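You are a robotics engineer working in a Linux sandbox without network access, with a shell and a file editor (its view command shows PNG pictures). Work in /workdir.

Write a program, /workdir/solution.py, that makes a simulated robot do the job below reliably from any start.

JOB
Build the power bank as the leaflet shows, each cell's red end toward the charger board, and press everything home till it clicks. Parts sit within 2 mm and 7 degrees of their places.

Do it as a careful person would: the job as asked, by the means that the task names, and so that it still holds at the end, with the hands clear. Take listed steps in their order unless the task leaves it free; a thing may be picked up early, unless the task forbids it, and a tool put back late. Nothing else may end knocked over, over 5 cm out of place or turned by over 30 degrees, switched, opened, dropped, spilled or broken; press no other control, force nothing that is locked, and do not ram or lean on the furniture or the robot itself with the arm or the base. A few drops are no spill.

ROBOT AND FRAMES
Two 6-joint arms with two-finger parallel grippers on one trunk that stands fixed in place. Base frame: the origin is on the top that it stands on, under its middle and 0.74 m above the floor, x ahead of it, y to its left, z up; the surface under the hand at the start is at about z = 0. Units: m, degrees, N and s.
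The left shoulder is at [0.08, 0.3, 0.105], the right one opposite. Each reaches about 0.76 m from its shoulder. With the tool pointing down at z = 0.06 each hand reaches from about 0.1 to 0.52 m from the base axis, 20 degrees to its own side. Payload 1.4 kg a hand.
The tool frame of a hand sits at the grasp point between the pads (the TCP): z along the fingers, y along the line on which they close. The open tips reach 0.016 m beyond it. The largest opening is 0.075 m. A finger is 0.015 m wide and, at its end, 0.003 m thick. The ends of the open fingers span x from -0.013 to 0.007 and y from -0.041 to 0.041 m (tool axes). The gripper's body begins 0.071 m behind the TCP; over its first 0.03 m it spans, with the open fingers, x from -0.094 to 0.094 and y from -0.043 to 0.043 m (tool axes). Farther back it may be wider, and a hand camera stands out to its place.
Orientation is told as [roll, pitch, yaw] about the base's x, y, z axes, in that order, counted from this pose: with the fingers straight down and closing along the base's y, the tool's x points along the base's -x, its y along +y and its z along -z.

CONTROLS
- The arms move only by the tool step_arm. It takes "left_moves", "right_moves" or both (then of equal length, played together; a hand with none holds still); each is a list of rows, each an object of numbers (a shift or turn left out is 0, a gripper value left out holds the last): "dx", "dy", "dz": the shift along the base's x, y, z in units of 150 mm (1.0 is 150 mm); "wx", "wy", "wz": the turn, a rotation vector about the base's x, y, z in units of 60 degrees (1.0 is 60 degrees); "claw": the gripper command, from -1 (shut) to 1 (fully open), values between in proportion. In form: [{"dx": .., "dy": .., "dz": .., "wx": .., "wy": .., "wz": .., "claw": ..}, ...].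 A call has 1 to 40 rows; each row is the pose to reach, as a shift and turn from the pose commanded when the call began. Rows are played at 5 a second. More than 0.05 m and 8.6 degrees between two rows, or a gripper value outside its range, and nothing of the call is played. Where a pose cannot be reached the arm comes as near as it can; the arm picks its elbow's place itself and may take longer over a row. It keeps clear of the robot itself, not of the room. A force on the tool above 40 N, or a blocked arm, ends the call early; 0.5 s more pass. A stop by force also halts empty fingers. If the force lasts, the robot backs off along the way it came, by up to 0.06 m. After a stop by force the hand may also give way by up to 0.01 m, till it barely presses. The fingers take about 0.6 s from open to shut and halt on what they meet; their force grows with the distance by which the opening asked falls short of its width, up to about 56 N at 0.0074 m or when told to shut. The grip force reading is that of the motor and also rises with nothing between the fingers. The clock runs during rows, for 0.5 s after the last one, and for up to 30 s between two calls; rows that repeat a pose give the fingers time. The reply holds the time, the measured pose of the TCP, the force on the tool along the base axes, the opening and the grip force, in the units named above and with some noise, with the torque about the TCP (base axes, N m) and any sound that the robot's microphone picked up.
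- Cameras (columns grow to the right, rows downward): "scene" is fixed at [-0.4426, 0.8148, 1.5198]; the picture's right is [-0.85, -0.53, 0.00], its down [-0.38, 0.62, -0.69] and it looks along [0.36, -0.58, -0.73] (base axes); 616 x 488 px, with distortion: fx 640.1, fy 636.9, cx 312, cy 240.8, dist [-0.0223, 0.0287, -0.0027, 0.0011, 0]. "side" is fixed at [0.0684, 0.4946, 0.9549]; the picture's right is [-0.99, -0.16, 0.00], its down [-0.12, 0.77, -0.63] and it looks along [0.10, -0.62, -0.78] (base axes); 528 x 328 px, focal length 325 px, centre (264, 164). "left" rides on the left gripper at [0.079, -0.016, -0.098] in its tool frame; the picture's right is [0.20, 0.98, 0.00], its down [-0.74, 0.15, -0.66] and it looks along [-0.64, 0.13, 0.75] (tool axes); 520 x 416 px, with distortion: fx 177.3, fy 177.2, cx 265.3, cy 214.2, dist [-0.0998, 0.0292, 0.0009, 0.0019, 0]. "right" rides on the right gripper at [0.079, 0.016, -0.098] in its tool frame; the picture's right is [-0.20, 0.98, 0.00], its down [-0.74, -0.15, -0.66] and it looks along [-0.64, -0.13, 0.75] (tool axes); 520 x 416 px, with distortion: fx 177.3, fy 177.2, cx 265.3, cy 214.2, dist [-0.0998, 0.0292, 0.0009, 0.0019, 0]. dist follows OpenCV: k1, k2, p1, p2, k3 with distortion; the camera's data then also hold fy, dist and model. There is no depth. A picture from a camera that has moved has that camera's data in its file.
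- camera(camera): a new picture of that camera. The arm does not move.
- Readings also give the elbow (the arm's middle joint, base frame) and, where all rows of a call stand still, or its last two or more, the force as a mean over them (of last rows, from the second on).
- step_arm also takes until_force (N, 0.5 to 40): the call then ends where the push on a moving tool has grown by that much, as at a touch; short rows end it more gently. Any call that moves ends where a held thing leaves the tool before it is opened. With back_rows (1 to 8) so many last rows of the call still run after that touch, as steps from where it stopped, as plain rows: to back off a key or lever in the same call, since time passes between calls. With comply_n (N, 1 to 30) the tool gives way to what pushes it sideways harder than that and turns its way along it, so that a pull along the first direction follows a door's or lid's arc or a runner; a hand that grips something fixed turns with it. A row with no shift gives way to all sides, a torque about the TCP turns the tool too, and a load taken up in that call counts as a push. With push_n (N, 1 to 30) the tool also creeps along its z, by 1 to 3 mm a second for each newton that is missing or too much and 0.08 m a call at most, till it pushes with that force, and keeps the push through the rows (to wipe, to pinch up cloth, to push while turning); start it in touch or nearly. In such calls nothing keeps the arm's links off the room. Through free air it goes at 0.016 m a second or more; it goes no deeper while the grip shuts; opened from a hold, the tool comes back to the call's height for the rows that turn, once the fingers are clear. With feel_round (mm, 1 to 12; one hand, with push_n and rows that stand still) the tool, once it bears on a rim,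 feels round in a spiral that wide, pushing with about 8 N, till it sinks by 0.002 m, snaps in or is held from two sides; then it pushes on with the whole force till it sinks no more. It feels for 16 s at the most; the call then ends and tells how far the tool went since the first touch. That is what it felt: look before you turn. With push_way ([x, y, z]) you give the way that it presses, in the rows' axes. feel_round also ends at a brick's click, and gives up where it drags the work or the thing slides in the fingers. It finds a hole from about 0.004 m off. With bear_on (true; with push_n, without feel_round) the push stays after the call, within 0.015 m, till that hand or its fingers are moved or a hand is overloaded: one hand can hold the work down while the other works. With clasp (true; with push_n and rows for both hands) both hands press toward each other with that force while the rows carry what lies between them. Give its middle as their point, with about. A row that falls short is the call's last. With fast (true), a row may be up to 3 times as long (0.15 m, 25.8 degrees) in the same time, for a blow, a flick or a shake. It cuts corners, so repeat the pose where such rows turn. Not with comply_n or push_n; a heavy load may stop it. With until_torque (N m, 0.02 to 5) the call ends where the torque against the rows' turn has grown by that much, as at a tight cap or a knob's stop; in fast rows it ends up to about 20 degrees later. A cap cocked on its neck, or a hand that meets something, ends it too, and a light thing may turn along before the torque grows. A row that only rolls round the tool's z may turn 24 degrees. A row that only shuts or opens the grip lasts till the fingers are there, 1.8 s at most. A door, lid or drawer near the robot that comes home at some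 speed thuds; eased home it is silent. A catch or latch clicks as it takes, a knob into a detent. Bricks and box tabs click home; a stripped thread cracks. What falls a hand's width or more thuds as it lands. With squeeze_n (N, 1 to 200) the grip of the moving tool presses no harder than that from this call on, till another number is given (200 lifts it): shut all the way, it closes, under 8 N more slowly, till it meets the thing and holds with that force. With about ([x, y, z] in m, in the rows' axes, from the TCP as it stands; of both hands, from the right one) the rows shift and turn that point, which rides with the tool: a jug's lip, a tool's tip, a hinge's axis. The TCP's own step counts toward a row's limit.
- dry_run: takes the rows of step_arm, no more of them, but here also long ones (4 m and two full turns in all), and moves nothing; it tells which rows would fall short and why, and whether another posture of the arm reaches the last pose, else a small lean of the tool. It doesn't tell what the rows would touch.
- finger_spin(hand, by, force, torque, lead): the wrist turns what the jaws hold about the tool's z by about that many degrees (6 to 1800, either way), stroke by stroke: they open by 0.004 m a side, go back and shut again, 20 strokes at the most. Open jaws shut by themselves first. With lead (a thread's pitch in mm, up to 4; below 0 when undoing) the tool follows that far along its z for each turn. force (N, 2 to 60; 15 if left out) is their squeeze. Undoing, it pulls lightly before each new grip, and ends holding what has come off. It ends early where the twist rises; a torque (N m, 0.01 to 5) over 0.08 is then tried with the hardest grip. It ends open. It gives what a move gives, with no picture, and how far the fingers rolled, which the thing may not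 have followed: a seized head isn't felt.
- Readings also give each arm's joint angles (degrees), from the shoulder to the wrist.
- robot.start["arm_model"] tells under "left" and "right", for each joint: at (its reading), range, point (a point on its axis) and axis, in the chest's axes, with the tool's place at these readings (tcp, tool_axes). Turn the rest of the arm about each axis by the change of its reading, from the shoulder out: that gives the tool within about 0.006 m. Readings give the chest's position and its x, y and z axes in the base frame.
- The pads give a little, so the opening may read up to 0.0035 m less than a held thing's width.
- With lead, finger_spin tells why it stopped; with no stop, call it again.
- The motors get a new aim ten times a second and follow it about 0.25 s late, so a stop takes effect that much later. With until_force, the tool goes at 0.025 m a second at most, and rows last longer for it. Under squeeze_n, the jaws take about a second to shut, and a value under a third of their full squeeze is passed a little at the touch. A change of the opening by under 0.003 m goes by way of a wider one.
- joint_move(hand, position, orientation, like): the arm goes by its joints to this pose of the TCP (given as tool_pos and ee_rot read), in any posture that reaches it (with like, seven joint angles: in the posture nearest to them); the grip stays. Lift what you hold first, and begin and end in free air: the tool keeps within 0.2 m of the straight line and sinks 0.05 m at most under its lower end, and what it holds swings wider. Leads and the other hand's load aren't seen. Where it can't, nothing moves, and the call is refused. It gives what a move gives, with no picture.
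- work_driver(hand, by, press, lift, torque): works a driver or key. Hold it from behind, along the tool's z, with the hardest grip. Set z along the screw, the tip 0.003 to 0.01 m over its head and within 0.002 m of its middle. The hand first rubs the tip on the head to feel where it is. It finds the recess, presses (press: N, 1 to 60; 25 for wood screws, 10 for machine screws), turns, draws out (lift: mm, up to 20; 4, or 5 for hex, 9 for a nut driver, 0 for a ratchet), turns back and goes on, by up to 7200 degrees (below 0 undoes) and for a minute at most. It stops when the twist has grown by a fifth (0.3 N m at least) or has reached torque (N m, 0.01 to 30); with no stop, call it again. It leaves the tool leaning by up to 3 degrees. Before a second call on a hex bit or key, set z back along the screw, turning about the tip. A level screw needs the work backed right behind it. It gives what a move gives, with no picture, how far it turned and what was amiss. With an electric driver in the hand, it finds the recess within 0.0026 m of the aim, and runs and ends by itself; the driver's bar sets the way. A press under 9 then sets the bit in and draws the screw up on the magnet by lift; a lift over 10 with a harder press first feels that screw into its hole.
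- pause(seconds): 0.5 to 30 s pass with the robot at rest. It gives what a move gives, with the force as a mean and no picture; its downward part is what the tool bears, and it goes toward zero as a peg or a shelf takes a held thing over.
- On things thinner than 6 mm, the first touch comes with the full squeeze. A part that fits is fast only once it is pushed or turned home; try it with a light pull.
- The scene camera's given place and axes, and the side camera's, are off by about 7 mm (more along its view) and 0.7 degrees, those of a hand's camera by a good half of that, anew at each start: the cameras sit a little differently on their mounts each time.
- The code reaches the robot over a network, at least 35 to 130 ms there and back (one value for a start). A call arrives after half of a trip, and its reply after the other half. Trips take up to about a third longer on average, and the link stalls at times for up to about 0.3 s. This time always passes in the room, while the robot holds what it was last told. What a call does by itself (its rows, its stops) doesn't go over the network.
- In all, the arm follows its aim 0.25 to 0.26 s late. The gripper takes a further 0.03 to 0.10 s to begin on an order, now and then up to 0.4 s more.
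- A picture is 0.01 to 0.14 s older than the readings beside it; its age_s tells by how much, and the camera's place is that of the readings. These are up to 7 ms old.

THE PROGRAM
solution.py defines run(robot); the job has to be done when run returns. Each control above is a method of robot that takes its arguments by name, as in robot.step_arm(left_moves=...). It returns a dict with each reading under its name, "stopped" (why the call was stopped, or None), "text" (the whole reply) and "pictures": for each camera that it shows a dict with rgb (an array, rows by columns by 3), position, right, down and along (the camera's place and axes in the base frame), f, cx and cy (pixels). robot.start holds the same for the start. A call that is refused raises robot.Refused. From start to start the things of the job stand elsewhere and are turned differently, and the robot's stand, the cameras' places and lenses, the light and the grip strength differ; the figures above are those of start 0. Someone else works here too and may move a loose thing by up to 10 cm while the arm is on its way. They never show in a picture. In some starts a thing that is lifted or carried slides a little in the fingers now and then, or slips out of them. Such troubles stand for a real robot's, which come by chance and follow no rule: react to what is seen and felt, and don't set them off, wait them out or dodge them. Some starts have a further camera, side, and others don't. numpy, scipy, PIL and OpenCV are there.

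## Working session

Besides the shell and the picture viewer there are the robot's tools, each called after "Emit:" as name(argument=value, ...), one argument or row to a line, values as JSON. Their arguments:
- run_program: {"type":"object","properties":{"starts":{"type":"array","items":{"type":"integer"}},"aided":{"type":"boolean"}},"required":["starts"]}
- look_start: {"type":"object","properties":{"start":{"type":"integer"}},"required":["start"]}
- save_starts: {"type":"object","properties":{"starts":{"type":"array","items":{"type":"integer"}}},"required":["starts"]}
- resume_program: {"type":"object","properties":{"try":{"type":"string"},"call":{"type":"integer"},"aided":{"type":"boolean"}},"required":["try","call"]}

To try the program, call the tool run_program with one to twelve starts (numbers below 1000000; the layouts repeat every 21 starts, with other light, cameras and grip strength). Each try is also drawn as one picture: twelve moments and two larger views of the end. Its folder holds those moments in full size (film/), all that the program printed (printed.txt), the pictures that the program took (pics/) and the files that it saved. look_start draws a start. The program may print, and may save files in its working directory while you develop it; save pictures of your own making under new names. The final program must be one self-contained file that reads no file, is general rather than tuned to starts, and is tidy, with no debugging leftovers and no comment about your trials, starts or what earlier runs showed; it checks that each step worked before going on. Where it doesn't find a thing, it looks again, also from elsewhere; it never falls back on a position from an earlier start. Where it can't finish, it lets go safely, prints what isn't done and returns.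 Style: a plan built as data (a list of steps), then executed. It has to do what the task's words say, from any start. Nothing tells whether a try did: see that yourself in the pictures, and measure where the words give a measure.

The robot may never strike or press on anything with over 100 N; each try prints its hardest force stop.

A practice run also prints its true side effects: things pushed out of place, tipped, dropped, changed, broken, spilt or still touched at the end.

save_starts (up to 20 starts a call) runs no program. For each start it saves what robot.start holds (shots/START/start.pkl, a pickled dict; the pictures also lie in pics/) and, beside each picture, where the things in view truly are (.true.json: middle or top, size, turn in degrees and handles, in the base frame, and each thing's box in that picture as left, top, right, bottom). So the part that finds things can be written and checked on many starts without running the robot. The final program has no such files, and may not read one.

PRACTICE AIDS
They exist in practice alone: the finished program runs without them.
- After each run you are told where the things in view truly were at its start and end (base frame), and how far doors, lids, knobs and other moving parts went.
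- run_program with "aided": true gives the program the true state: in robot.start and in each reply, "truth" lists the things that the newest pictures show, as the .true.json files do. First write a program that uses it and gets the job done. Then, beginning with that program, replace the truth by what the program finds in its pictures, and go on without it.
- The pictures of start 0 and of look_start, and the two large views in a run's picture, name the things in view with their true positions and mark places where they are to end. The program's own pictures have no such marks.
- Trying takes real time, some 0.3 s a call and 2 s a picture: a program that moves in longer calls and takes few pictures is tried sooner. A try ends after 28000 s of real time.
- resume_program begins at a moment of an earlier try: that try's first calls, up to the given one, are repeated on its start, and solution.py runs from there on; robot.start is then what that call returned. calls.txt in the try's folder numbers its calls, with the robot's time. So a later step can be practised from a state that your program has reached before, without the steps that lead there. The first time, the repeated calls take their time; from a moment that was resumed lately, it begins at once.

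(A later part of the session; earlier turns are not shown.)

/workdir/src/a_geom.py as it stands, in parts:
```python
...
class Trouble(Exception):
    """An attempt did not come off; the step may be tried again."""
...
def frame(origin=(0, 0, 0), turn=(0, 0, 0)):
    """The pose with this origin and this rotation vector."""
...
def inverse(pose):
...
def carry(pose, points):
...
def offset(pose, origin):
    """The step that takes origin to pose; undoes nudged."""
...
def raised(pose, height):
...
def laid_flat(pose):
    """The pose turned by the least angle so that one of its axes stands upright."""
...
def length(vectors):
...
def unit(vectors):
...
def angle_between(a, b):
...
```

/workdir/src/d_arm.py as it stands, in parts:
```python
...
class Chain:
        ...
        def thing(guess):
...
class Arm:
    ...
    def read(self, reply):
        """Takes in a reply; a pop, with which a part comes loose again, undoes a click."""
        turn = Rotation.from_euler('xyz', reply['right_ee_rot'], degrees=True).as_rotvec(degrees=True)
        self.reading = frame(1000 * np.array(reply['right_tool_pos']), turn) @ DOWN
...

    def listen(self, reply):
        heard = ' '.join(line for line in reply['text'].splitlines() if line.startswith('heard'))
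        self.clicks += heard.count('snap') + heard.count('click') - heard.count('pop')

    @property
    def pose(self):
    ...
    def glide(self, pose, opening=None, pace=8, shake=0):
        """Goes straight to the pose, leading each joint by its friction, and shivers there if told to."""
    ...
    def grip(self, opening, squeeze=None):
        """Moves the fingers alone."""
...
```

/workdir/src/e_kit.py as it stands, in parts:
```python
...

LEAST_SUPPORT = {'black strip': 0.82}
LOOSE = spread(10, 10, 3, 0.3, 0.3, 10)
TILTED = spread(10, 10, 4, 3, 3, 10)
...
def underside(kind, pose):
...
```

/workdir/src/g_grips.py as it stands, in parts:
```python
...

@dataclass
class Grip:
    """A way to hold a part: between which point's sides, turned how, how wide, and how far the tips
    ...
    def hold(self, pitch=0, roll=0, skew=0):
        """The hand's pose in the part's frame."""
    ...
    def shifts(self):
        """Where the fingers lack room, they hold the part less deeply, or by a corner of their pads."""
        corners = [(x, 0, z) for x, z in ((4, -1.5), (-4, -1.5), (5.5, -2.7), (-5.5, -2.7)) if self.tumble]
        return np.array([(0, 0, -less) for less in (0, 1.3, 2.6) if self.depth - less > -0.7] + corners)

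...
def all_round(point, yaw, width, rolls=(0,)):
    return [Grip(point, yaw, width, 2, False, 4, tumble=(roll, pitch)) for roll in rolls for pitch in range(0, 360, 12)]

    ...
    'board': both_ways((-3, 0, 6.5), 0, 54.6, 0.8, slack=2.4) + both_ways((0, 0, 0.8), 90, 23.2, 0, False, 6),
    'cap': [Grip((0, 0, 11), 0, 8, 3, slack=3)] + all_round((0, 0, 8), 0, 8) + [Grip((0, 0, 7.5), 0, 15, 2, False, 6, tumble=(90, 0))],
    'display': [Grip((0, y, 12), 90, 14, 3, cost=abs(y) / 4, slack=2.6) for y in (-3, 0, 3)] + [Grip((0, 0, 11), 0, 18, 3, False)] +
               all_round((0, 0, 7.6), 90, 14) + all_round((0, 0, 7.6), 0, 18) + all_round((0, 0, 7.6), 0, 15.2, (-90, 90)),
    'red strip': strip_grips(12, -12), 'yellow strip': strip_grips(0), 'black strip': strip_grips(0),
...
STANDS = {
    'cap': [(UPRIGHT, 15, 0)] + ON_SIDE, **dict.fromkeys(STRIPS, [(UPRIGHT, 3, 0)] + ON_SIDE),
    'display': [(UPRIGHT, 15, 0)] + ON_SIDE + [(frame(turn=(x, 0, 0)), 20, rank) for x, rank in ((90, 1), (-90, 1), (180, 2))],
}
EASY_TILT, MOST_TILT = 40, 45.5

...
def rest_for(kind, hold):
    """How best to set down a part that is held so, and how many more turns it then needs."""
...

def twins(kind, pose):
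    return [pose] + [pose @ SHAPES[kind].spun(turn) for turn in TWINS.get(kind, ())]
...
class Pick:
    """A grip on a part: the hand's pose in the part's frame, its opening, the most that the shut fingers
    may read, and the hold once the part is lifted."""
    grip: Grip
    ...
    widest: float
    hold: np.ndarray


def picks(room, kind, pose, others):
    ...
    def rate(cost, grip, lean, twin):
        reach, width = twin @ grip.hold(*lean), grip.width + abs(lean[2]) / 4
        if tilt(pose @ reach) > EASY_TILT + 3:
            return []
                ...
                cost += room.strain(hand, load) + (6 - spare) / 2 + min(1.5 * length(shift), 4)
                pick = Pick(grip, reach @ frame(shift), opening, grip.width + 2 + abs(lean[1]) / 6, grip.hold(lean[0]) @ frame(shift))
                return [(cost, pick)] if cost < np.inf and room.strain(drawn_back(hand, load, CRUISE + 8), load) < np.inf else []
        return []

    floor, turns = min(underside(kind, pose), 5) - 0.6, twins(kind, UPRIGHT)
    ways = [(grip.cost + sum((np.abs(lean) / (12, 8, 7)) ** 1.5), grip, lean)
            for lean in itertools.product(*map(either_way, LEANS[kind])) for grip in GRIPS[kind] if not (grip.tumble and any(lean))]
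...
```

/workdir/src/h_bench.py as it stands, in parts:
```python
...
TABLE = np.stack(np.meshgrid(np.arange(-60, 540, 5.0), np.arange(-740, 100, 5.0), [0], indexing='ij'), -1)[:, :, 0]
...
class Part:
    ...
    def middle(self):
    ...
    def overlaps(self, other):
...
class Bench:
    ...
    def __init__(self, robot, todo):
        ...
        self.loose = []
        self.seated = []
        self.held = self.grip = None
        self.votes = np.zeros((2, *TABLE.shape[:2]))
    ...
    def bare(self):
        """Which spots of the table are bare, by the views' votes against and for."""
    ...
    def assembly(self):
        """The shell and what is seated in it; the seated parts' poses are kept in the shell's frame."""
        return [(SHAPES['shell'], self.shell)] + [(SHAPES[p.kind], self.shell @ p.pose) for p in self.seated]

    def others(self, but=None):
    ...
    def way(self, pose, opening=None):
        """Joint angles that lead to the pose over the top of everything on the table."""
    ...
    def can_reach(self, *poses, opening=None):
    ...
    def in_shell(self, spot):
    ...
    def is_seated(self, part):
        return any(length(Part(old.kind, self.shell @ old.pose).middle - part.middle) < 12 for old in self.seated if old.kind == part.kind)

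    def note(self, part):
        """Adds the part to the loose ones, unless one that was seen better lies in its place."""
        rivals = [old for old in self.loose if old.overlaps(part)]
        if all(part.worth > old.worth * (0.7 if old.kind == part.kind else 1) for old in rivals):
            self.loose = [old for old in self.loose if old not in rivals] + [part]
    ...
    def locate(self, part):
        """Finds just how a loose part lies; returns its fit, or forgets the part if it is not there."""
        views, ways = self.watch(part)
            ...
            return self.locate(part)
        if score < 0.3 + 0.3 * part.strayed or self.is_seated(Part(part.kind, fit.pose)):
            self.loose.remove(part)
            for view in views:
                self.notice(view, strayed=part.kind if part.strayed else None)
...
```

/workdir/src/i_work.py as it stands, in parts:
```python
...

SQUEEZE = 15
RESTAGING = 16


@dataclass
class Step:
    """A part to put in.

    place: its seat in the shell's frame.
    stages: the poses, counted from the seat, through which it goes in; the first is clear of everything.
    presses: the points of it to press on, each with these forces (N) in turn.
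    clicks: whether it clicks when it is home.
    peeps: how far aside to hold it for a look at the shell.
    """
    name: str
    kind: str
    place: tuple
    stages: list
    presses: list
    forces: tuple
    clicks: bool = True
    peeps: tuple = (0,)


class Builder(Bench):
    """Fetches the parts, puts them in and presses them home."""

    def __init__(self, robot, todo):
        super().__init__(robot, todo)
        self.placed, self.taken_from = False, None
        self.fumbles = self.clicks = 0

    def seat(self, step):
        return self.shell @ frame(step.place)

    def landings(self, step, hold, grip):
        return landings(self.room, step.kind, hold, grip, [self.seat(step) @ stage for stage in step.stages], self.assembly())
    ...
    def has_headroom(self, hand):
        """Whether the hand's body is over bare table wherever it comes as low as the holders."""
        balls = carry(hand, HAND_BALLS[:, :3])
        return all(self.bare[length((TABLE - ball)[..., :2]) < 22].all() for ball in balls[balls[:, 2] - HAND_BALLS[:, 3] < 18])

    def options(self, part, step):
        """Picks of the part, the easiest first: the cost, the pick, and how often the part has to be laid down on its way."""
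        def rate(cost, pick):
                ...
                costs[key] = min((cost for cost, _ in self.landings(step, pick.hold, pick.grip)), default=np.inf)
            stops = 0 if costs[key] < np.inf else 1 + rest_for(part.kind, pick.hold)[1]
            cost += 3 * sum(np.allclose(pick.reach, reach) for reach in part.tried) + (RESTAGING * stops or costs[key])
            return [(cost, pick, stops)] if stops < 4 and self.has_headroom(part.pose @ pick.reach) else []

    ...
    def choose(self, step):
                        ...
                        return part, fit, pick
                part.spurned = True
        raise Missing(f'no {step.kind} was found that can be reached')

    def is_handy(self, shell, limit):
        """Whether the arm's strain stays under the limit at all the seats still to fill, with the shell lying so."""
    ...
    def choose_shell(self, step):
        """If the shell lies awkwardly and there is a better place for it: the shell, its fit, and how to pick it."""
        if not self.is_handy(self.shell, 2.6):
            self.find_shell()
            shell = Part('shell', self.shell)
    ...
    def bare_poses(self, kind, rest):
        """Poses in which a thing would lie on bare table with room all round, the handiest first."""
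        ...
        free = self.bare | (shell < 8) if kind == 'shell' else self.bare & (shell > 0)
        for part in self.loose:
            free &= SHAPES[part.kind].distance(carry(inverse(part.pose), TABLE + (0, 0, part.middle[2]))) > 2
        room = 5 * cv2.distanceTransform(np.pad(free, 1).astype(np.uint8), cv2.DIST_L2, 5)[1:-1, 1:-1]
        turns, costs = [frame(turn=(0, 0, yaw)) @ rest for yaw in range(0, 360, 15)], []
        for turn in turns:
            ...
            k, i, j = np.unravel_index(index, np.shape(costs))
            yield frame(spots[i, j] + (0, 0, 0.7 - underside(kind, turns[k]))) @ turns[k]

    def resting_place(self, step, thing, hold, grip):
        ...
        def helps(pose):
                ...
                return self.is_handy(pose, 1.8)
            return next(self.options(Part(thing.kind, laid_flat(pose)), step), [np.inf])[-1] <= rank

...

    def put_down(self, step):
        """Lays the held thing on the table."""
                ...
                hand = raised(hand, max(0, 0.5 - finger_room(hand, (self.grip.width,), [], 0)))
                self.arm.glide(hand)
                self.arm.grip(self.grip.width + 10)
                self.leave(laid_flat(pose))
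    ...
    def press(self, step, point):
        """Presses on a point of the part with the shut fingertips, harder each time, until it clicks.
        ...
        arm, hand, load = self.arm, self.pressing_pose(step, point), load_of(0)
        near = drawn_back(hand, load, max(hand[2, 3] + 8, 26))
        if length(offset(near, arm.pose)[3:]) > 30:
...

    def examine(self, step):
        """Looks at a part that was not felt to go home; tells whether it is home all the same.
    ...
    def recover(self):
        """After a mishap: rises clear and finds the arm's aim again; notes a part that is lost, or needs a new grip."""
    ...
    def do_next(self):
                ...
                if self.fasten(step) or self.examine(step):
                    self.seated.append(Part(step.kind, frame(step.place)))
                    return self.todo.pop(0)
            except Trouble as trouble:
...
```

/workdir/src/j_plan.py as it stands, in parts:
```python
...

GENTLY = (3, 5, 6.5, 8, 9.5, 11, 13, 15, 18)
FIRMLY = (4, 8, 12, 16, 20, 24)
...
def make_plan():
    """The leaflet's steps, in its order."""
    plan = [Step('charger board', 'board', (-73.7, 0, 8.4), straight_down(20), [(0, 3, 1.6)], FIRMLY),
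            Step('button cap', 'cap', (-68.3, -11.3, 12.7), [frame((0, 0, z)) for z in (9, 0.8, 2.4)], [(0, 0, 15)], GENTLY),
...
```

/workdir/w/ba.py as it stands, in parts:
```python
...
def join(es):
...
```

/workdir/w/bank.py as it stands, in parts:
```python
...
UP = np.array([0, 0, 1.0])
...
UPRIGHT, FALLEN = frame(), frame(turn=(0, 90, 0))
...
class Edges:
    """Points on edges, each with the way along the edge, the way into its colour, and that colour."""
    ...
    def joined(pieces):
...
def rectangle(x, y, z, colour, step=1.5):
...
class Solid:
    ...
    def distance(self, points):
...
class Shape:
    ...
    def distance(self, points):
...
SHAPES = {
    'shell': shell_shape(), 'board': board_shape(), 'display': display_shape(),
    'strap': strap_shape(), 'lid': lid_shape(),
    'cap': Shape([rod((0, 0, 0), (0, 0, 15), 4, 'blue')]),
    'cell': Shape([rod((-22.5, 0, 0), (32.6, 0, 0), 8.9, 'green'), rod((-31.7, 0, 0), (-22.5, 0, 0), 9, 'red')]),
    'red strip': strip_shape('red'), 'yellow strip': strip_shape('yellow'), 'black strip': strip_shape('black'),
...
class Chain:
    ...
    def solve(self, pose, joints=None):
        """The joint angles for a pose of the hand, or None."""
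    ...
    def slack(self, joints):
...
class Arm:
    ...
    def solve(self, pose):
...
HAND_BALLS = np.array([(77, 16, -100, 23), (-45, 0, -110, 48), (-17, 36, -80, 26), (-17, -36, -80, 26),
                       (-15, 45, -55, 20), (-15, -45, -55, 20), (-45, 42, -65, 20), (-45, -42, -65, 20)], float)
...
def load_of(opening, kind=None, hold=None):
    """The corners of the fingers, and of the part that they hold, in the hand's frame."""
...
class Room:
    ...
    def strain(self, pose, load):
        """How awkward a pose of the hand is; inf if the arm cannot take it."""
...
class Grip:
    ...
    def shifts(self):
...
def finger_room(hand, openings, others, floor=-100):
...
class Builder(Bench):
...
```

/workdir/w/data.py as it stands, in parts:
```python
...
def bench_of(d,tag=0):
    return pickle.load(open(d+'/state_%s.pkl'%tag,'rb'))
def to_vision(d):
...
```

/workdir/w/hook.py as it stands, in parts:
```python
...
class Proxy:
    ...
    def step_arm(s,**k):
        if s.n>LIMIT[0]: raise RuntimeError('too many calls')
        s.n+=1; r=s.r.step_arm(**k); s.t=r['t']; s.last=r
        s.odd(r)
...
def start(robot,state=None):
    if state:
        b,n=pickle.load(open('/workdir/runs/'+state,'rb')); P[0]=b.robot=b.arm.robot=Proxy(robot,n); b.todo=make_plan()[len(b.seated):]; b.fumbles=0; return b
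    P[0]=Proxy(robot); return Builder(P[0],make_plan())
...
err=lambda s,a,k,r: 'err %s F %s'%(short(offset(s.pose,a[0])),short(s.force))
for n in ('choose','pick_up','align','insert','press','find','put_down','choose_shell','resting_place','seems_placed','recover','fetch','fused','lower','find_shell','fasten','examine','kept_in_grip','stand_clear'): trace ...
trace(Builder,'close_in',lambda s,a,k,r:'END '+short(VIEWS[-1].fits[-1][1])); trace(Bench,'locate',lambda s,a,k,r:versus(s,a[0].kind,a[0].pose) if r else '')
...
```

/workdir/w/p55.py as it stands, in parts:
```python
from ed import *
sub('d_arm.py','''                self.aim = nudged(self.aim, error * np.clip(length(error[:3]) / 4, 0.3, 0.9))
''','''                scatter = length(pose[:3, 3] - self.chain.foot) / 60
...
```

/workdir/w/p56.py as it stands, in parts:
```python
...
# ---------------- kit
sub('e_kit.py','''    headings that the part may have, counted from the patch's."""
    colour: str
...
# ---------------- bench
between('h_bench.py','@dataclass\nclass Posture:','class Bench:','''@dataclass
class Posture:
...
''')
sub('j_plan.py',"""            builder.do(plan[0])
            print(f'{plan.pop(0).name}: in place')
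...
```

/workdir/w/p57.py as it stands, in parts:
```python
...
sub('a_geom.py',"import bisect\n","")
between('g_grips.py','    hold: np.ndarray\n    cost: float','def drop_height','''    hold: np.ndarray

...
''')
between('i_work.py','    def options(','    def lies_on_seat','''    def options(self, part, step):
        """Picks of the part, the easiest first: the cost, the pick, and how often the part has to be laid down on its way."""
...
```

```bash
cd /workdir/w; rm -rf src_039; cp -r ../src src_039; cat > p58.py <<'E'
from ed import *
# --- grips
sub('g_grips.py',"@dataclass\nclass Grip:","@dataclass(frozen=True)\nclass Grip:")
sub('g_grips.py',"((4, -1.5), (-4, -1.5), (5.5, -2.7), (-5.5, -2.7))","((4, -1.5), (-4, -1.5), (6, -3), (-6, -3))")
sub('g_grips.py',"for pitch in range(0, 360, 12)]","for pitch in range(0, 360, 6)]")
sub('g_grips.py',"all_round((0, 0, 8), 0, 8)","all_round((0, 0, 10), 0, 8)")
sub('g_grips.py',"all_round((0, 0, 7.6), 90, 14) + all_round((0, 0, 7.6), 0, 18)","all_round((0, 0, 9), 90, 14) + all_round((0, 0, 9), 0, 18)")
sub('g_grips.py',"[(UPRIGHT, 3, 0)]","[(UPRIGHT, 5, 0)]")
between('g_grips.py',"EASY_TILT, MOST_TILT","def twins",'''RESTAGING = 16


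def tilt(hand):
    return angle_between(hand[:3, 2], -UP)


def headroom(hand):
    """How high each of the balls that cover the hand is over the table."""
    return carry(hand, HAND_BALLS[:, :3])[:, 2] - HAND_BALLS[:, 3]


def rests(kind, hold):
    """The ways to set down a part that is held so, the best first: its pose, and how often in all it is then laid down."""
    for lie, sway, rank in STANDS.get(kind, [(UPRIGHT, 15, 0)]):
        axis = unit(np.cross((lie @ hold)[:3, 2], -UP))
        leaning = [frame(turn=lean * axis) @ lie for lean in np.linspace(0, sway, 6) if tilt(lie @ hold) - lean < 50]
        poses = [raised(pose, 0.7 - underside(kind, pose)) for pose in leaning]
        for pose in itertools.islice((pose for pose in poses if headroom(pose @ hold).min() > 6), 1):
            yield pose, rank + 1


def stops_for(kind, hold):
    return next(rests(kind, hold), (None, 9))[1]


@functools.cache
def least_stops(kind, grip, pitch):
    return 0 if grip.fits else stops_for(kind, grip.hold(pitch) @ frame((0, 0, -6)))


''')
sub('g_grips.py','''    may read, and the hold once the part is lifted."""''','''    may read, the hold once the part is lifted, and how often at least the part has to be laid down on its way."""''')
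sub('g_grips.py',"    hold: np.ndarray\n","    hold: np.ndarray\n    stops: int\n")
sub('g_grips.py',"> EASY_TILT + 3:","> 46:")
sub('g_grips.py',"""                pick = Pick(grip, reach @ frame(shift), opening, grip.width + 2 + abs(lean[1]) / 6, grip.hold(lean[0]) @ frame(shift))
""","""                pick = Pick(grip, reach @ frame(shift), opening, grip.width + 2 + abs(lean[1]) / 6,
                            grip.hold(lean[0]) @ frame(shift), least_stops(kind, grip, lean[0]))
""")
sub('g_grips.py',"ways = [(grip.cost + sum((np.abs(lean) / (12, 8, 7)) ** 1.5), grip, lean)","ways = [(grip.cost + sum((np.abs(lean) / (12, 8, 7)) ** 1.5) + RESTAGING * least_stops(kind, grip, lean[0]), grip, lean)")
# --- arm
sub('d_arm.py',"        self.clicks = 0\n","        self.clicks = self.pops = 0\n")
sub('d_arm.py','''        """Takes in a reply; a pop, with which a part comes loose again, undoes a click."""\n''',"")
sub('d_arm.py',"""    def listen(self, reply):
""",'''    def listen(self, reply):
        """Counts the clicks with which parts go home, and the pops with which they come loose again."""
''')
sub('d_arm.py',"heard.count('click') - heard.count('pop')\n","heard.count('click')\n        self.pops += heard.count('pop')\n")
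# --- bench
sub('h_bench.py','''        """The shell and what is seated in it; the seated parts' poses are kept in the shell's frame."""
        return [(SHAPES['shell'], self.shell)] + [(SHAPES[p.kind], self.shell @ p.pose) for p in self.seated]
''','''        """The shell and what is seated in it."""
        return [(SHAPES['shell'], self.shell)] + [(SHAPES[step.kind], self.seat(step)) for step in self.done]

    def seat(self, step):
        return self.shell @ frame(step.place)
''')
sub('h_bench.py',"        self.seated = []\n","        self.done = []\n")
sub('h_bench.py',"Part(old.kind, self.shell @ old.pose).middle - part.middle) < 12 for old in self.seated if old.kind == part.kind)","Part(step.kind, self.seat(step)).middle - part.middle) < 12 for step in self.done if step.kind == part.kind)")
sub('h_bench.py','''unless one that was seen better lies in its place."""
        rivals = [old for old in self.loose if old.overlaps(part)]
        if all(part.worth > old.worth * (0.7 if old.kind == part.kind else 1) for old in rivals):''','''unless one that was seen better lies in its place, or it has been spurned."""
        rivals = [old for old in self.loose if old.overlaps(part)]
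        if all(part.worth > 0.7 * old.worth and not old.spurned if old.kind == part.kind else part.worth > old.worth for old in rivals):''')
sub('h_bench.py','''returns its fit, or forgets the part if it is not there."""''','''returns its fit, or spurns the part if it is not there."""''')
sub('h_bench.py',"""        if score < 0.3 + 0.3 * part.strayed or self.is_seated(Part(part.kind, fit.pose)):
            self.loose.remove(part)
""","""        if score < (LEAST_SCORE.get(part.kind, 0.6) if part.strayed else 0.3) or self.is_seated(Part(part.kind, fit.pose)):
            part.spurned, part.worth = True, 0
""")
sub('e_kit.py',"LEAST_SUPPORT = {'black strip': 0.82}\n","# Dark parts are easily mistaken among the dark holders, and need more evidence.\nLEAST_SUPPORT = {'black strip': 0.82}\nLEAST_SCORE = {'display': 1.25}\n")
# --- work
sub('i_work.py',"SQUEEZE = 15\nRESTAGING = 16\n","SQUEEZE = 15\n")
sub('i_work.py','''    def seat(self, step):
        return self.shell @ frame(step.place)

''',"")
sub('i_work.py',"self.placed, self.taken_from = False, None","self.placed, self.crowded, self.taken_from = False, False, None")
sub('i_work.py',"""        balls = carry(hand, HAND_BALLS[:, :3])
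        return all(self.bare[length((TABLE - ball)[..., :2]) < 22].all() for ball in balls[balls[:, 2] - HAND_BALLS[:, 3] < 18])""",
"""        balls = carry(hand, HAND_BALLS[headroom(hand) < 18, :3])
        return all(self.bare[length((TABLE - ball)[..., :2]) < 22].all() for ball in balls)""")
sub('i_work.py',"""            stops = 0 if costs[key] < np.inf else 1 + rest_for(part.kind, pick.hold)[1]
            cost += 3 * sum(np.allclose(pick.reach, reach) for reach in part.tried) + (RESTAGING * stops or costs[key])
""","""            stops = 0 if costs[key] < np.inf else max(stops_for(part.kind, pick.hold), pick.stops)
            cost += RESTAGING * (stops - pick.stops) if stops else costs[key]
            cost += 3 * sum(np.allclose(pick.reach, reach) for reach in part.tried)
""")
sub('i_work.py',"""                part.spurned = True
""","""                gap = SHAPES[part.kind].distance(carry(inverse(part.pose) @ self.shell, SHELL_SIDES)).min()
                if gap < 12 and not self.in_shell(part.middle):
                    self.crowded = True
                    raise Trouble(f'the {part.kind} lies too close to the shell')
                part.spurned = True
""")
sub('i_work.py',"SQUEEZE = 15\n","SQUEEZE = 15\nSHELL_SIDES = Edges.joined(rectangle((-89, 89), (-34, 34), 5, 'white', 5)).points\n")
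sub('i_work.py','''"""If the shell lies awkwardly and there is a better place for it: the shell, its fit, and how to pick it."""
        if not self.is_handy(self.shell, 2.6):
''','''"""If the shell lies awkwardly or in the way, and there is a better place: the shell, its fit, and how to pick it."""
        if self.crowded or not self.is_handy(self.shell, 2.6):
            self.crowded = False
''')
sub('i_work.py',"""        for part in self.loose:
            free &= SHAPES[part.kind].distance(carry(inverse(part.pose), TABLE + (0, 0, part.middle[2]))) > 2
""","""        for part in self.loose:
            if part.worth:
                free &= SHAPES[part.kind].distance(carry(inverse(part.pose), TABLE + (0, 0, part.middle[2]))) > 2
""")
sub('i_work.py',"yield frame(spots[i, j] + (0, 0, 0.7 - underside(kind, turns[k]))) @ turns[k]","yield frame(spots[i, j]) @ turns[k]")
between('i_work.py',"            return next(self.options(Part(thing.kind, laid_flat(pose)), step)","    def put_down",'''            return next(self.options(Part(thing.kind, laid_flat(pose)), step), [np.inf])[-1] < stops

        load, opening = load_of(grip.width, thing.kind, hold), min(grip.width + 10, 75)
        for rest, stops in rests(thing.kind, hold):
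            limit = 4 if tilt(rest @ hold) < 30 else 12
            poses, others = itertools.tee(filter(within_reach, itertools.islice(self.bare_poses(thing.kind, rest), 3000)))
            poses = itertools.chain(filter(helps, itertools.islice(poses, 1000 if thing.kind == 'shell' else 60)), others if self.held else ())
            for pose in itertools.islice(poses, 12):
                if self.can_reach(pose @ hold, opening=opening):
                    return pose
        return None

''')
sub('i_work.py',"""                self.arm.glide(hand)
                self.arm.grip(self.grip.width + 10)""","""                self.arm.settle(raised(hand, 6), within=1.5)
                self.arm.glide(hand, pace=4)
                self.arm.grip(self.grip.width + 10)""")
sub('i_work.py',"max(hand[2, 3] + 8, 26))","max(hand[2, 3] + 8, 31))")
sub('i_work.py','''    def examine(self, step):''','''    def mend(self):
        """After a pop, presses on the seated parts again, the latest first, until the loose one has clicked back."""
        for step in reversed(self.done):
            if self.arm.pops > 0 and step.clicks:
                self.clicks = self.arm.clicks
                try:
                    self.press(step, step.presses[-1])
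                except Trouble:
                    self.recover()
                self.arm.pops -= self.arm.clicks - self.clicks
        if self.arm.pops > 0:
            print('A part has come loose and has not clicked back.')
        self.arm.pops = 0

    def examine(self, step):''')
sub('i_work.py',"""                    self.seated.append(Part(step.kind, frame(step.place)))
                    return self.todo.pop(0)""","""                    self.done.append(self.todo.pop(0))
                    self.mend()
                    return step""")
sub('j_plan.py',"GENTLY = (3, 5, 6.5, 8, 9.5, 11, 13, 15, 18)","GENTLY = (3, 5, 6.5, 8, 9, 10, 11, 12, 13, 14.5, 16, 18)")
sub('j_plan.py',"[(0, 3, 1.6)], FIRMLY)","[(0, 3, 1.6), (-4.5, 21, 7.3)], FIRMLY)")
E
python p58.py && sh mk.sh && sed -i 's/b\.seated/b.done/g' hook.py && python - <<'E'
s=open('/workdir/w/hook.py').read()
s=s.replace("        if s.n>LIMIT[0]: raise RuntimeError('too many calls')\n","        if s.n>LIMIT[0] or time.process_time()>1200: raise RuntimeError('too many calls')\n")
s=s.replace("'fetch','fused'","'fetch','mend','fused'")
open('/workdir/w/hook.py','w').write(s)
s=open('/workdir/w/data.py').read()
s=s.replace("    return pickle.load(open(d+'/state_%s.pkl'%tag,'rb'))","""    b,n=pickle.load(open(d+'/state_%s.pkl'%tag,'rb'))
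    if not hasattr(b,'done'): b.done=make_plan()[:len(b.seated)]; b.crowded=False; b.arm.pops=0
    return b,n""")
open('/workdir/w/data.py','w').write(s)
E
grep -n "seated" ../src/*.py | grep -v '"""' | head; python t65.py
```

```text
../src/a_geom.py:5:its underside and has the shell's axes once the part is seated; the shell's x runs from the
../src/h_bench.py:236:                if not self.is_seated(part):
../src/h_bench.py:239:    def is_seated(self, part):
../src/h_bench.py:312:        if score < (LEAST_SCORE.get(part.kind, 0.6) if part.strayed else 0.3) or self.is_seated(Part(part.kind, fit.pose)):
2.2 -30 74 3.0784053802490234
  42.0 Pick(P(-3.9,0.0,9.3 h180.0 t60.0) y0 w62 o74 (0, 300)) 2 tilt 30 6.0660254037844386
  42.1 Pick(P(-3.9,0.0,-1.7 h180.0 t60.0) y0 w62 o74 (0, 120)) 2 tilt 30 6.066025403784436
  42.2 Pick(P(-3.9,-0.0,-1.7 h0.0 t60.0) y0 w62 o74 (0, 240)) 2 tilt 30 6.066025403784442
  42.5 Pick(P(-3.9,0.0,9.3 h-0.0 t60.0) y0 w62 o74 (0, 60)) 2 tilt 30 6.06602540378444
  41.4 Pick(P(-0.6,-0.0,3.0 h21.8 t90.0) y0 w62 o74 (0, 270)) 2 tilt 0 2.8000000000000007
2.2 60 87 2.9819133281707764
  40.4 Pick(P(-3.9,0.0,18.7 h0.0 t60.0) y0 w62 o74 (0, 240)) 2 tilt 30 6.066025403784444
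  40.8 Pick(P(-3.9,0.0,7.7 h0.0 t60.0) y0 w62 o74 (0, 60)) 2 tilt 30 6.06602540378444
  41.2 Pick(P(-4.3,0.0,18.3 h0.0 t54.0) y0 w62 o74 (0, 234)) 2 tilt 36 6.535728508129788
  42.4 Pick(P(-4.3,0.0,7.3 h0.0 t54.0) y0 w62 o74 (0, 54)) 2 tilt 36 6.535728508129788
  40.1 Pick(P(-0.6,0.0,3.0 h0.0 t90.0) y0 w62 o74 (0, 90)) 2 tilt 0 2.8
2.6 -30 74 2.928373098373413
  42.0 Pick(P(-3.9,0.0,9.3 h180.0 t60.0) y0 w62 o74 (0, 300)) 2 tilt 30 6.466025403784439
  42.0 Pick(P(-3.9,0.0,-1.7 h180.0 t60.0) y0 w62 o74 (0, 120)) 2 tilt 30 6.466025403784435
  42.2 Pick(P(-3.9,-0.0,-1.7 h0.0 t60.0) y0 w62 o74 (0, 240)) 2 tilt 30 6.4660254037844425
  42.5 Pick(P(-3.9,0.0,9.3 h-0.0 t60.0) y0 w62 o74 (0, 60)) 2 tilt 30 6.466025403784441
  41.4 Pick(P(-0.6,-0.0,3.0 h21.8 t90.0) y0 w62 o74 (0, 270)) 2 tilt 0 3.2
2.6 60 87 3.0761868953704834
  40.4 Pick(P(-3.9,0.0,18.7 h0.0 t60.0) y0 w62 o74 (0, 240)) 2 tilt 30 6.466025403784443
  40.7 Pick(P(-3.9,0.0,7.7 h0.0 t60.0) y0 w62 o74 (0, 60)) 2 tilt 30 6.46602540378444
  41.1 Pick(P(-4.3,0.0,18.3 h0.0 t54.0) y0 w62 o74 (0, 234)) 2 tilt 36 6.935728508129788
  42.4 Pick(P(-4.3,0.0,7.3 h0.0 t54.0) y0 w62 o74 (0, 54)) 2 tilt 36 6.935728508129788
  40.1 Pick(P(-0.6,0.0,3.0 h0.0 t90.0) y0 w62 o74 (0, 90)) 2 tilt 0 3.1999999999999993
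```

```bash
cd /workdir/w; cat > t67.py <<'E'
from data import *
import time,hook
b,n=bench_of('/workdir/runs/039_start52',3)
k='yellow strip'
for yaw in (-30,60):
  pose=frame((180,-80,2.2),(0,0,yaw))@FALLEN
  for g in GRIPS[k]:
    if g.width==62 and 35<tilt(pose@g.hold())<49:
        for sh in g.shifts():
            hand=pose@g.hold()@frame(sh); fr=finger_room(hand,(74,62),[],.1)
            if fr>.3:
                hold=g.hold()@frame(sh); j=b.arm.chain.solve(hand)
                print(yaw,g.tumble,'tilt %.0f'%tilt(hand),sh,'room %.1f head %.1f'%(fr,headroom(hand).min()),'strain %.1f'%b.room.strain(hand,load_of(74)),'slack %.0f gap %.0f'%(b.arm.chain.slack(j),b.room.gap(j,load_of(74))),'bare',b.has_headroom(hand),'least',least_stops(k,g,0),'stops',stops_for(k,hold),hold[:3,3],'hr %.1f'%headroom(hold).min())
E
python t67.py
```

```text
-30 (0, 222) tilt 48 [-6.  0. -3.] room 0.8 head -6.0 strain inf slack -3 gap -8 bare True least 2 stops 2 [-5.13  0.   17.27] hr -131.6
-30 (0, 228) tilt 42 [-6.  0. -3.] room 0.8 head 6.7 strain 9.9 slack 4 gap 9 bare True least 2 stops 2 [-4.76  0.   17.79] hr -129.3
-30 (0, 234) tilt 36 [-6.  0. -3.] room 0.9 head 19.2 strain 5.4 slack 10 gap 15 bare True least 2 stops 2 [-4.34  0.   18.27] hr -125.8
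-30 (0, 306) tilt 36 [ 6.  0. -3.] room 0.9 head 12.7 strain 3.0 slack 29 gap 18 bare False least 2 stops 2 [-4.34  0.    9.73] hr -16.8
-30 (0, 312) tilt 42 [ 6.  0. -3.] room 0.9 head 5.2 strain 5.3 slack 25 gap 10 bare False least 1 stops 1 [-4.76  0.   10.21] hr -3.1
-30 (0, 318) tilt 48 [ 6.  0. -3.] room 0.9 head -2.6 strain inf slack 22 gap 2 bare False least 1 stops 1 [-5.13  0.   10.73] hr 10.5
60 (0, 222) tilt 48 [-6.  0. -3.] room 0.8 head -6.0 strain inf slack 12 gap -1 bare True least 2 stops 2 [-5.13  0.   17.27] hr -131.6
60 (0, 228) tilt 42 [-6.  0. -3.] room 0.8 head 6.7 strain 4.0 slack 19 gap 12 bare True least 2 stops 2 [-4.76  0.   17.79] hr -129.3
60 (0, 234) tilt 36 [-6.  0. -3.] room 0.9 head 19.2 strain 1.2 slack 25 gap 24 bare True least 2 stops 2 [-4.34  0.   18.27] hr -125.8
60 (0, 306) tilt 36 [ 6.  0. -3.] room 0.9 head 12.7 strain inf slack -2 gap 18 bare True least 2 stops 2 [-4.34  0.    9.73] hr -16.8
60 (0, 312) tilt 42 [ 6.  0. -3.] room 0.9 head 5.2 strain inf slack -9 gap 10 bare False least 1 stops 1 [-4.76  0.   10.21] hr -3.1
60 (0, 318) tilt 48 [ 6.  0. -3.] room 0.9 head -2.6 strain inf slack -15 gap 2 bare False least 1 stops 1 [-5.13  0.   10.73] hr 10.5
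```

```bash
cd /workdir/w; cat > t68.py <<'E'
from data import *
import time,hook,sys
rng=np.random.default_rng(int(sys.argv[1]))
class R:
    def dry_run(s,**k): return {'text':''}
cases=[('yellow strip',FALLEN,4),('cap',FALLEN,1),('display',FALLEN,2),('display',frame(turn=(90,0,0)),2),('display',frame(turn=(180,0,0)),2)]
for d in sys.argv[2:]:
  for kind,lie,k in cases:
    b,n=bench_of('/workdir/runs/039_start'+d,0); b.robot=b.arm.robot=R(); plan=make_plan(); b.done=plan[:k]; b.todo=plan[k:]; step=plan[k]
    b.loose=[p for p in b.loose if p.kind not in [s.kind for s in plan[:k+1]]]
    if not b.is_handy(b.shell,2.6): continue
    rest=raised(lie,.7-underside(kind,lie)); poses=list(itertools.islice(b.bare_poses(kind,rest),0,20000,37))
    pose=poses[rng.integers(len(poses))]; out=[]; t=time.time()
    for it in range(6):
        part=Part(kind,pose,9,True); o=next(b.options(part,step),None)
        if o is None: out.append('NO PICK'); break
        c,pick,stops=o; out.append('(%.0f,%.0f) w%.0f a%.0f s%d'%(*pose[:2,3],pick.grip.width,tilt(pose@pick.reach),stops))
        if not stops: break
        b.held=Part(kind,inverse(pick.hold)); b.grip=pick.grip
        p=b.resting_place(step,b.held,pick.hold,pick.grip); b.held=None
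        if p is None: out.append('NO ROOM'); break
        out.append('b%.0f l%.0f f%.1f'%(tilt(p@pick.hold),length(offset(p,laid_flat(p))[3:]),finger_room(p@pick.hold,(pick.grip.width,),[],.7))); pose=laid_flat(p); pose=raised(pose,.7-underside(kind,pose))
    print(d,kind[:7],'%.0fs'%(time.time()-t),' | '.join(out),flush=True)
E
(timeout 550 python t68.py 1 52 46 54 > /tmp/o1.txt 2>&1 &) ; timeout 550 python t68.py 2 57 66 47 > /tmp/o2.txt 2>&1; sleep 5; cat /tmp/o1.txt /tmp/o2.txt | cut -c1-260
```

```text
52 yellow  3s (45,-455) w62 a18 s2 | b18 l0 f0.5 | (210,-500) w62 a42 s1 | b44 l4 f4.5 | (0,-545) w3 a0 s0
52 cap 1s (60,-560) w8 a36 s1 | b42 l12 f1.6 | (0,-545) w8 a0 s0
52 display 0s (285,-620) w18 a36 s1 | b42 l12 f3.8 | (0,-545) w14 a0 s0
52 display 75s (495,-515) w14 a36 s2 | b36 l0 f1.8 | (180,-80) w14 a30 s2 | b30 l0 f2.2 | (180,-80) w14 a30 s2 | b30 l0 f2.2 | (180,-80) w14 a30 s2 | b30 l0 f2.2 | (180,-80) w14 a30 s2 | b30 l0 f2.2 | (180,-80) w14 a30 s2 | b30 l0 f2.2
52 display 4s (150,-530) w18 a18 s2 | b42 l30 f1.7 | (15,-545) w15 a24 s2 | b24 l0 f0.7 | (180,-80) w18 a36 s1 | b42 l12 f3.8 | (0,-545) w14 a0 s0
46 yellow  5s (30,-515) w62 a0 s2 | b0 l0 f0.3 | (15,-545) w62 a42 s1 | b44 l4 f4.5 | (75,-545) w3 a0 s0
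46 cap 1s (465,-170) w8 a36 s1 | b42 l12 f1.6 | (105,-545) w8 a0 s0
46 display 0s (465,-80) w18 a36 s1 | b42 l12 f3.8 | (60,-545) w14 a0 s0
46 display 6s (135,-125) w15 a0 s2 | b0 l0 f5.2 | (105,-545) w14 a36 s1 | b42 l12 f3.2 | (90,-50) w14 a23 s0
46 display 2s (210,-320) w18 a18 s2 | b42 l30 f1.7 | (90,-545) w18 a36 s1 | b42 l12 f3.7 | (75,-545) w14 a0 s0
54 yellow  17s (480,-575) w62 a18 s2 | b18 l0 f0.4 | (180,-80) w62 a42 s1 | b44 l4 f4.5 | (105,-545) w3 a12 s0
54 cap 9s (195,-215) w8 a0 s2 | b0 l0 f0.2 | (210,-500) w8 a36 s1 | b42 l12 f1.6 | (15,-545) w8 a0 s0
54 display 0s (75,-110) w18 a36 s1 | b42 l12 f3.8 | (0,-545) w14 a12 s0
54 display 2s (465,-575) w15 a30 s2 | b42 l18 f2.0 | (105,-545) w18 a36 s1 | b42 l12 f3.8 | (0,-545) w14 a12 s0
54 display 2s (180,-155) w18 a18 s2 | b42 l30 f1.7 | (105,-545) w18 a36 s1 | b42 l12 f1.0 | (105,-545) w14 a12 s0
57 yellow  60s (180,-245) w62 a18 s2 | b18 l0 f0.5 | (15,-545) w62 a42 s1 | b42 l0 f0.2 | (60,-50) w62 a42 s1 | b42 l0 f0.2 | (60,-50) w62 a42 s1 | b42 l0 f0.2 | (60,-50) w62 a42 s1 | b42 l0 f0.2 | (60,-50) w62 a42 s1 | b42 l0 f0.2
57 cap 58s (135,-470) w8 a0 s2 | b0 l0 f0.2 | (210,-500) w8 a39 s1 | b36 l0 f2.8 | (210,-500) w8 a36 s1 | b36 l0 f0.4 | (210,-500) w8 a36 s1 | b36 l0 f0.4 | (210,-500) w8 a36 s1 | b36 l0 f0.4 | (210,-500) w8 a36 s1 | b36 l0 f0.4
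57 display 7s (75,-80) w15 a30 s2 | b30 l0 f0.2 | (15,-545) w18 a36 s1 | b42 l12 f3.7 | (-30,-530) w14 a12 s0
57 display 33s (0,-605) w15 a42 s2 | b36 l12 f1.6 | (15,-545) w18 a36 s1 | b36 l0 f0.9 | (210,-500) w18 a36 s1 | b36 l0 f0.9 | (210,-500) w18 a36 s1 | b36 l0 f0.9 | (210,-500) w18 a36 s1 | b36 l0 f0.9 | (210,-500) w18 a36 s1 | b36 l0 f0.9
57 display 114s (30,-470) w14 a30 s2 | b44 l16 f3.7 | (15,-545) w14 a30 s2 | b30 l0 f2.2 | (0,-545) w14 a30 s2 | b30 l0 f2.2 | (0,-545) w14 a30 s2 | b30 l0 f2.2 | (0,-545) w14 a30 s2 | b30 l0 f2.2 | (0,-545) w14 a30 s2 | b30 l0 f2.2
66 yellow  11s (180,-605) w17 a12 s2 | b12 l0 f0.5 | (180,-80) w62 a42 s1 | b44 l4 f4.5 | (-15,-545) w3 a0 s0
66 cap 49s (105,-155) w8 a23 s2 | b18 l0 f3.0 | (15,-545) w8 a36 s1 | b42 l12 f1.6 | (90,-50) w8 a35 s0
66 display 6s (135,-515) w15 a18 s2 | b18 l0 f1.2 | (180,-80) w18 a36 s1 | b39 l15 f1.8 | (90,-50) w14 a38 s0
66 display 4s (150,-170) w14 a18 s2 | b18 l0 f3.3 | (165,-530) w14 a36 s1 | b42 l12 f3.2 | (150,-530) w14 a0 s0
66 display 0s NO PICK
47 yellow  11s (405,-620) w17 a24 s2 | b24 l0 f0.4 | (180,-80) w62 a42 s1 | b44 l4 f4.5 | (0,-545) w3 a0 s0
47 cap 11s (-30,-680) w8 a23 s2 | b18 l0 f3.0 | (180,-80) w8 a39 s1 | b42 l12 f1.4 | (75,-50) w8 a36 s0
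47 display 1s NO PICK
47 display 5s (180,-485) w14 a36 s1 | b42 l12 f3.2 | (90,-50) w14 a23 s0
47 display 1s (-15,-200) w18 a18 s2 | b42 l30 f1.7 | (15,-545) w18 a36 s1 | b42 l12 f3.7 | (15,-545) w14 a0 s0
```

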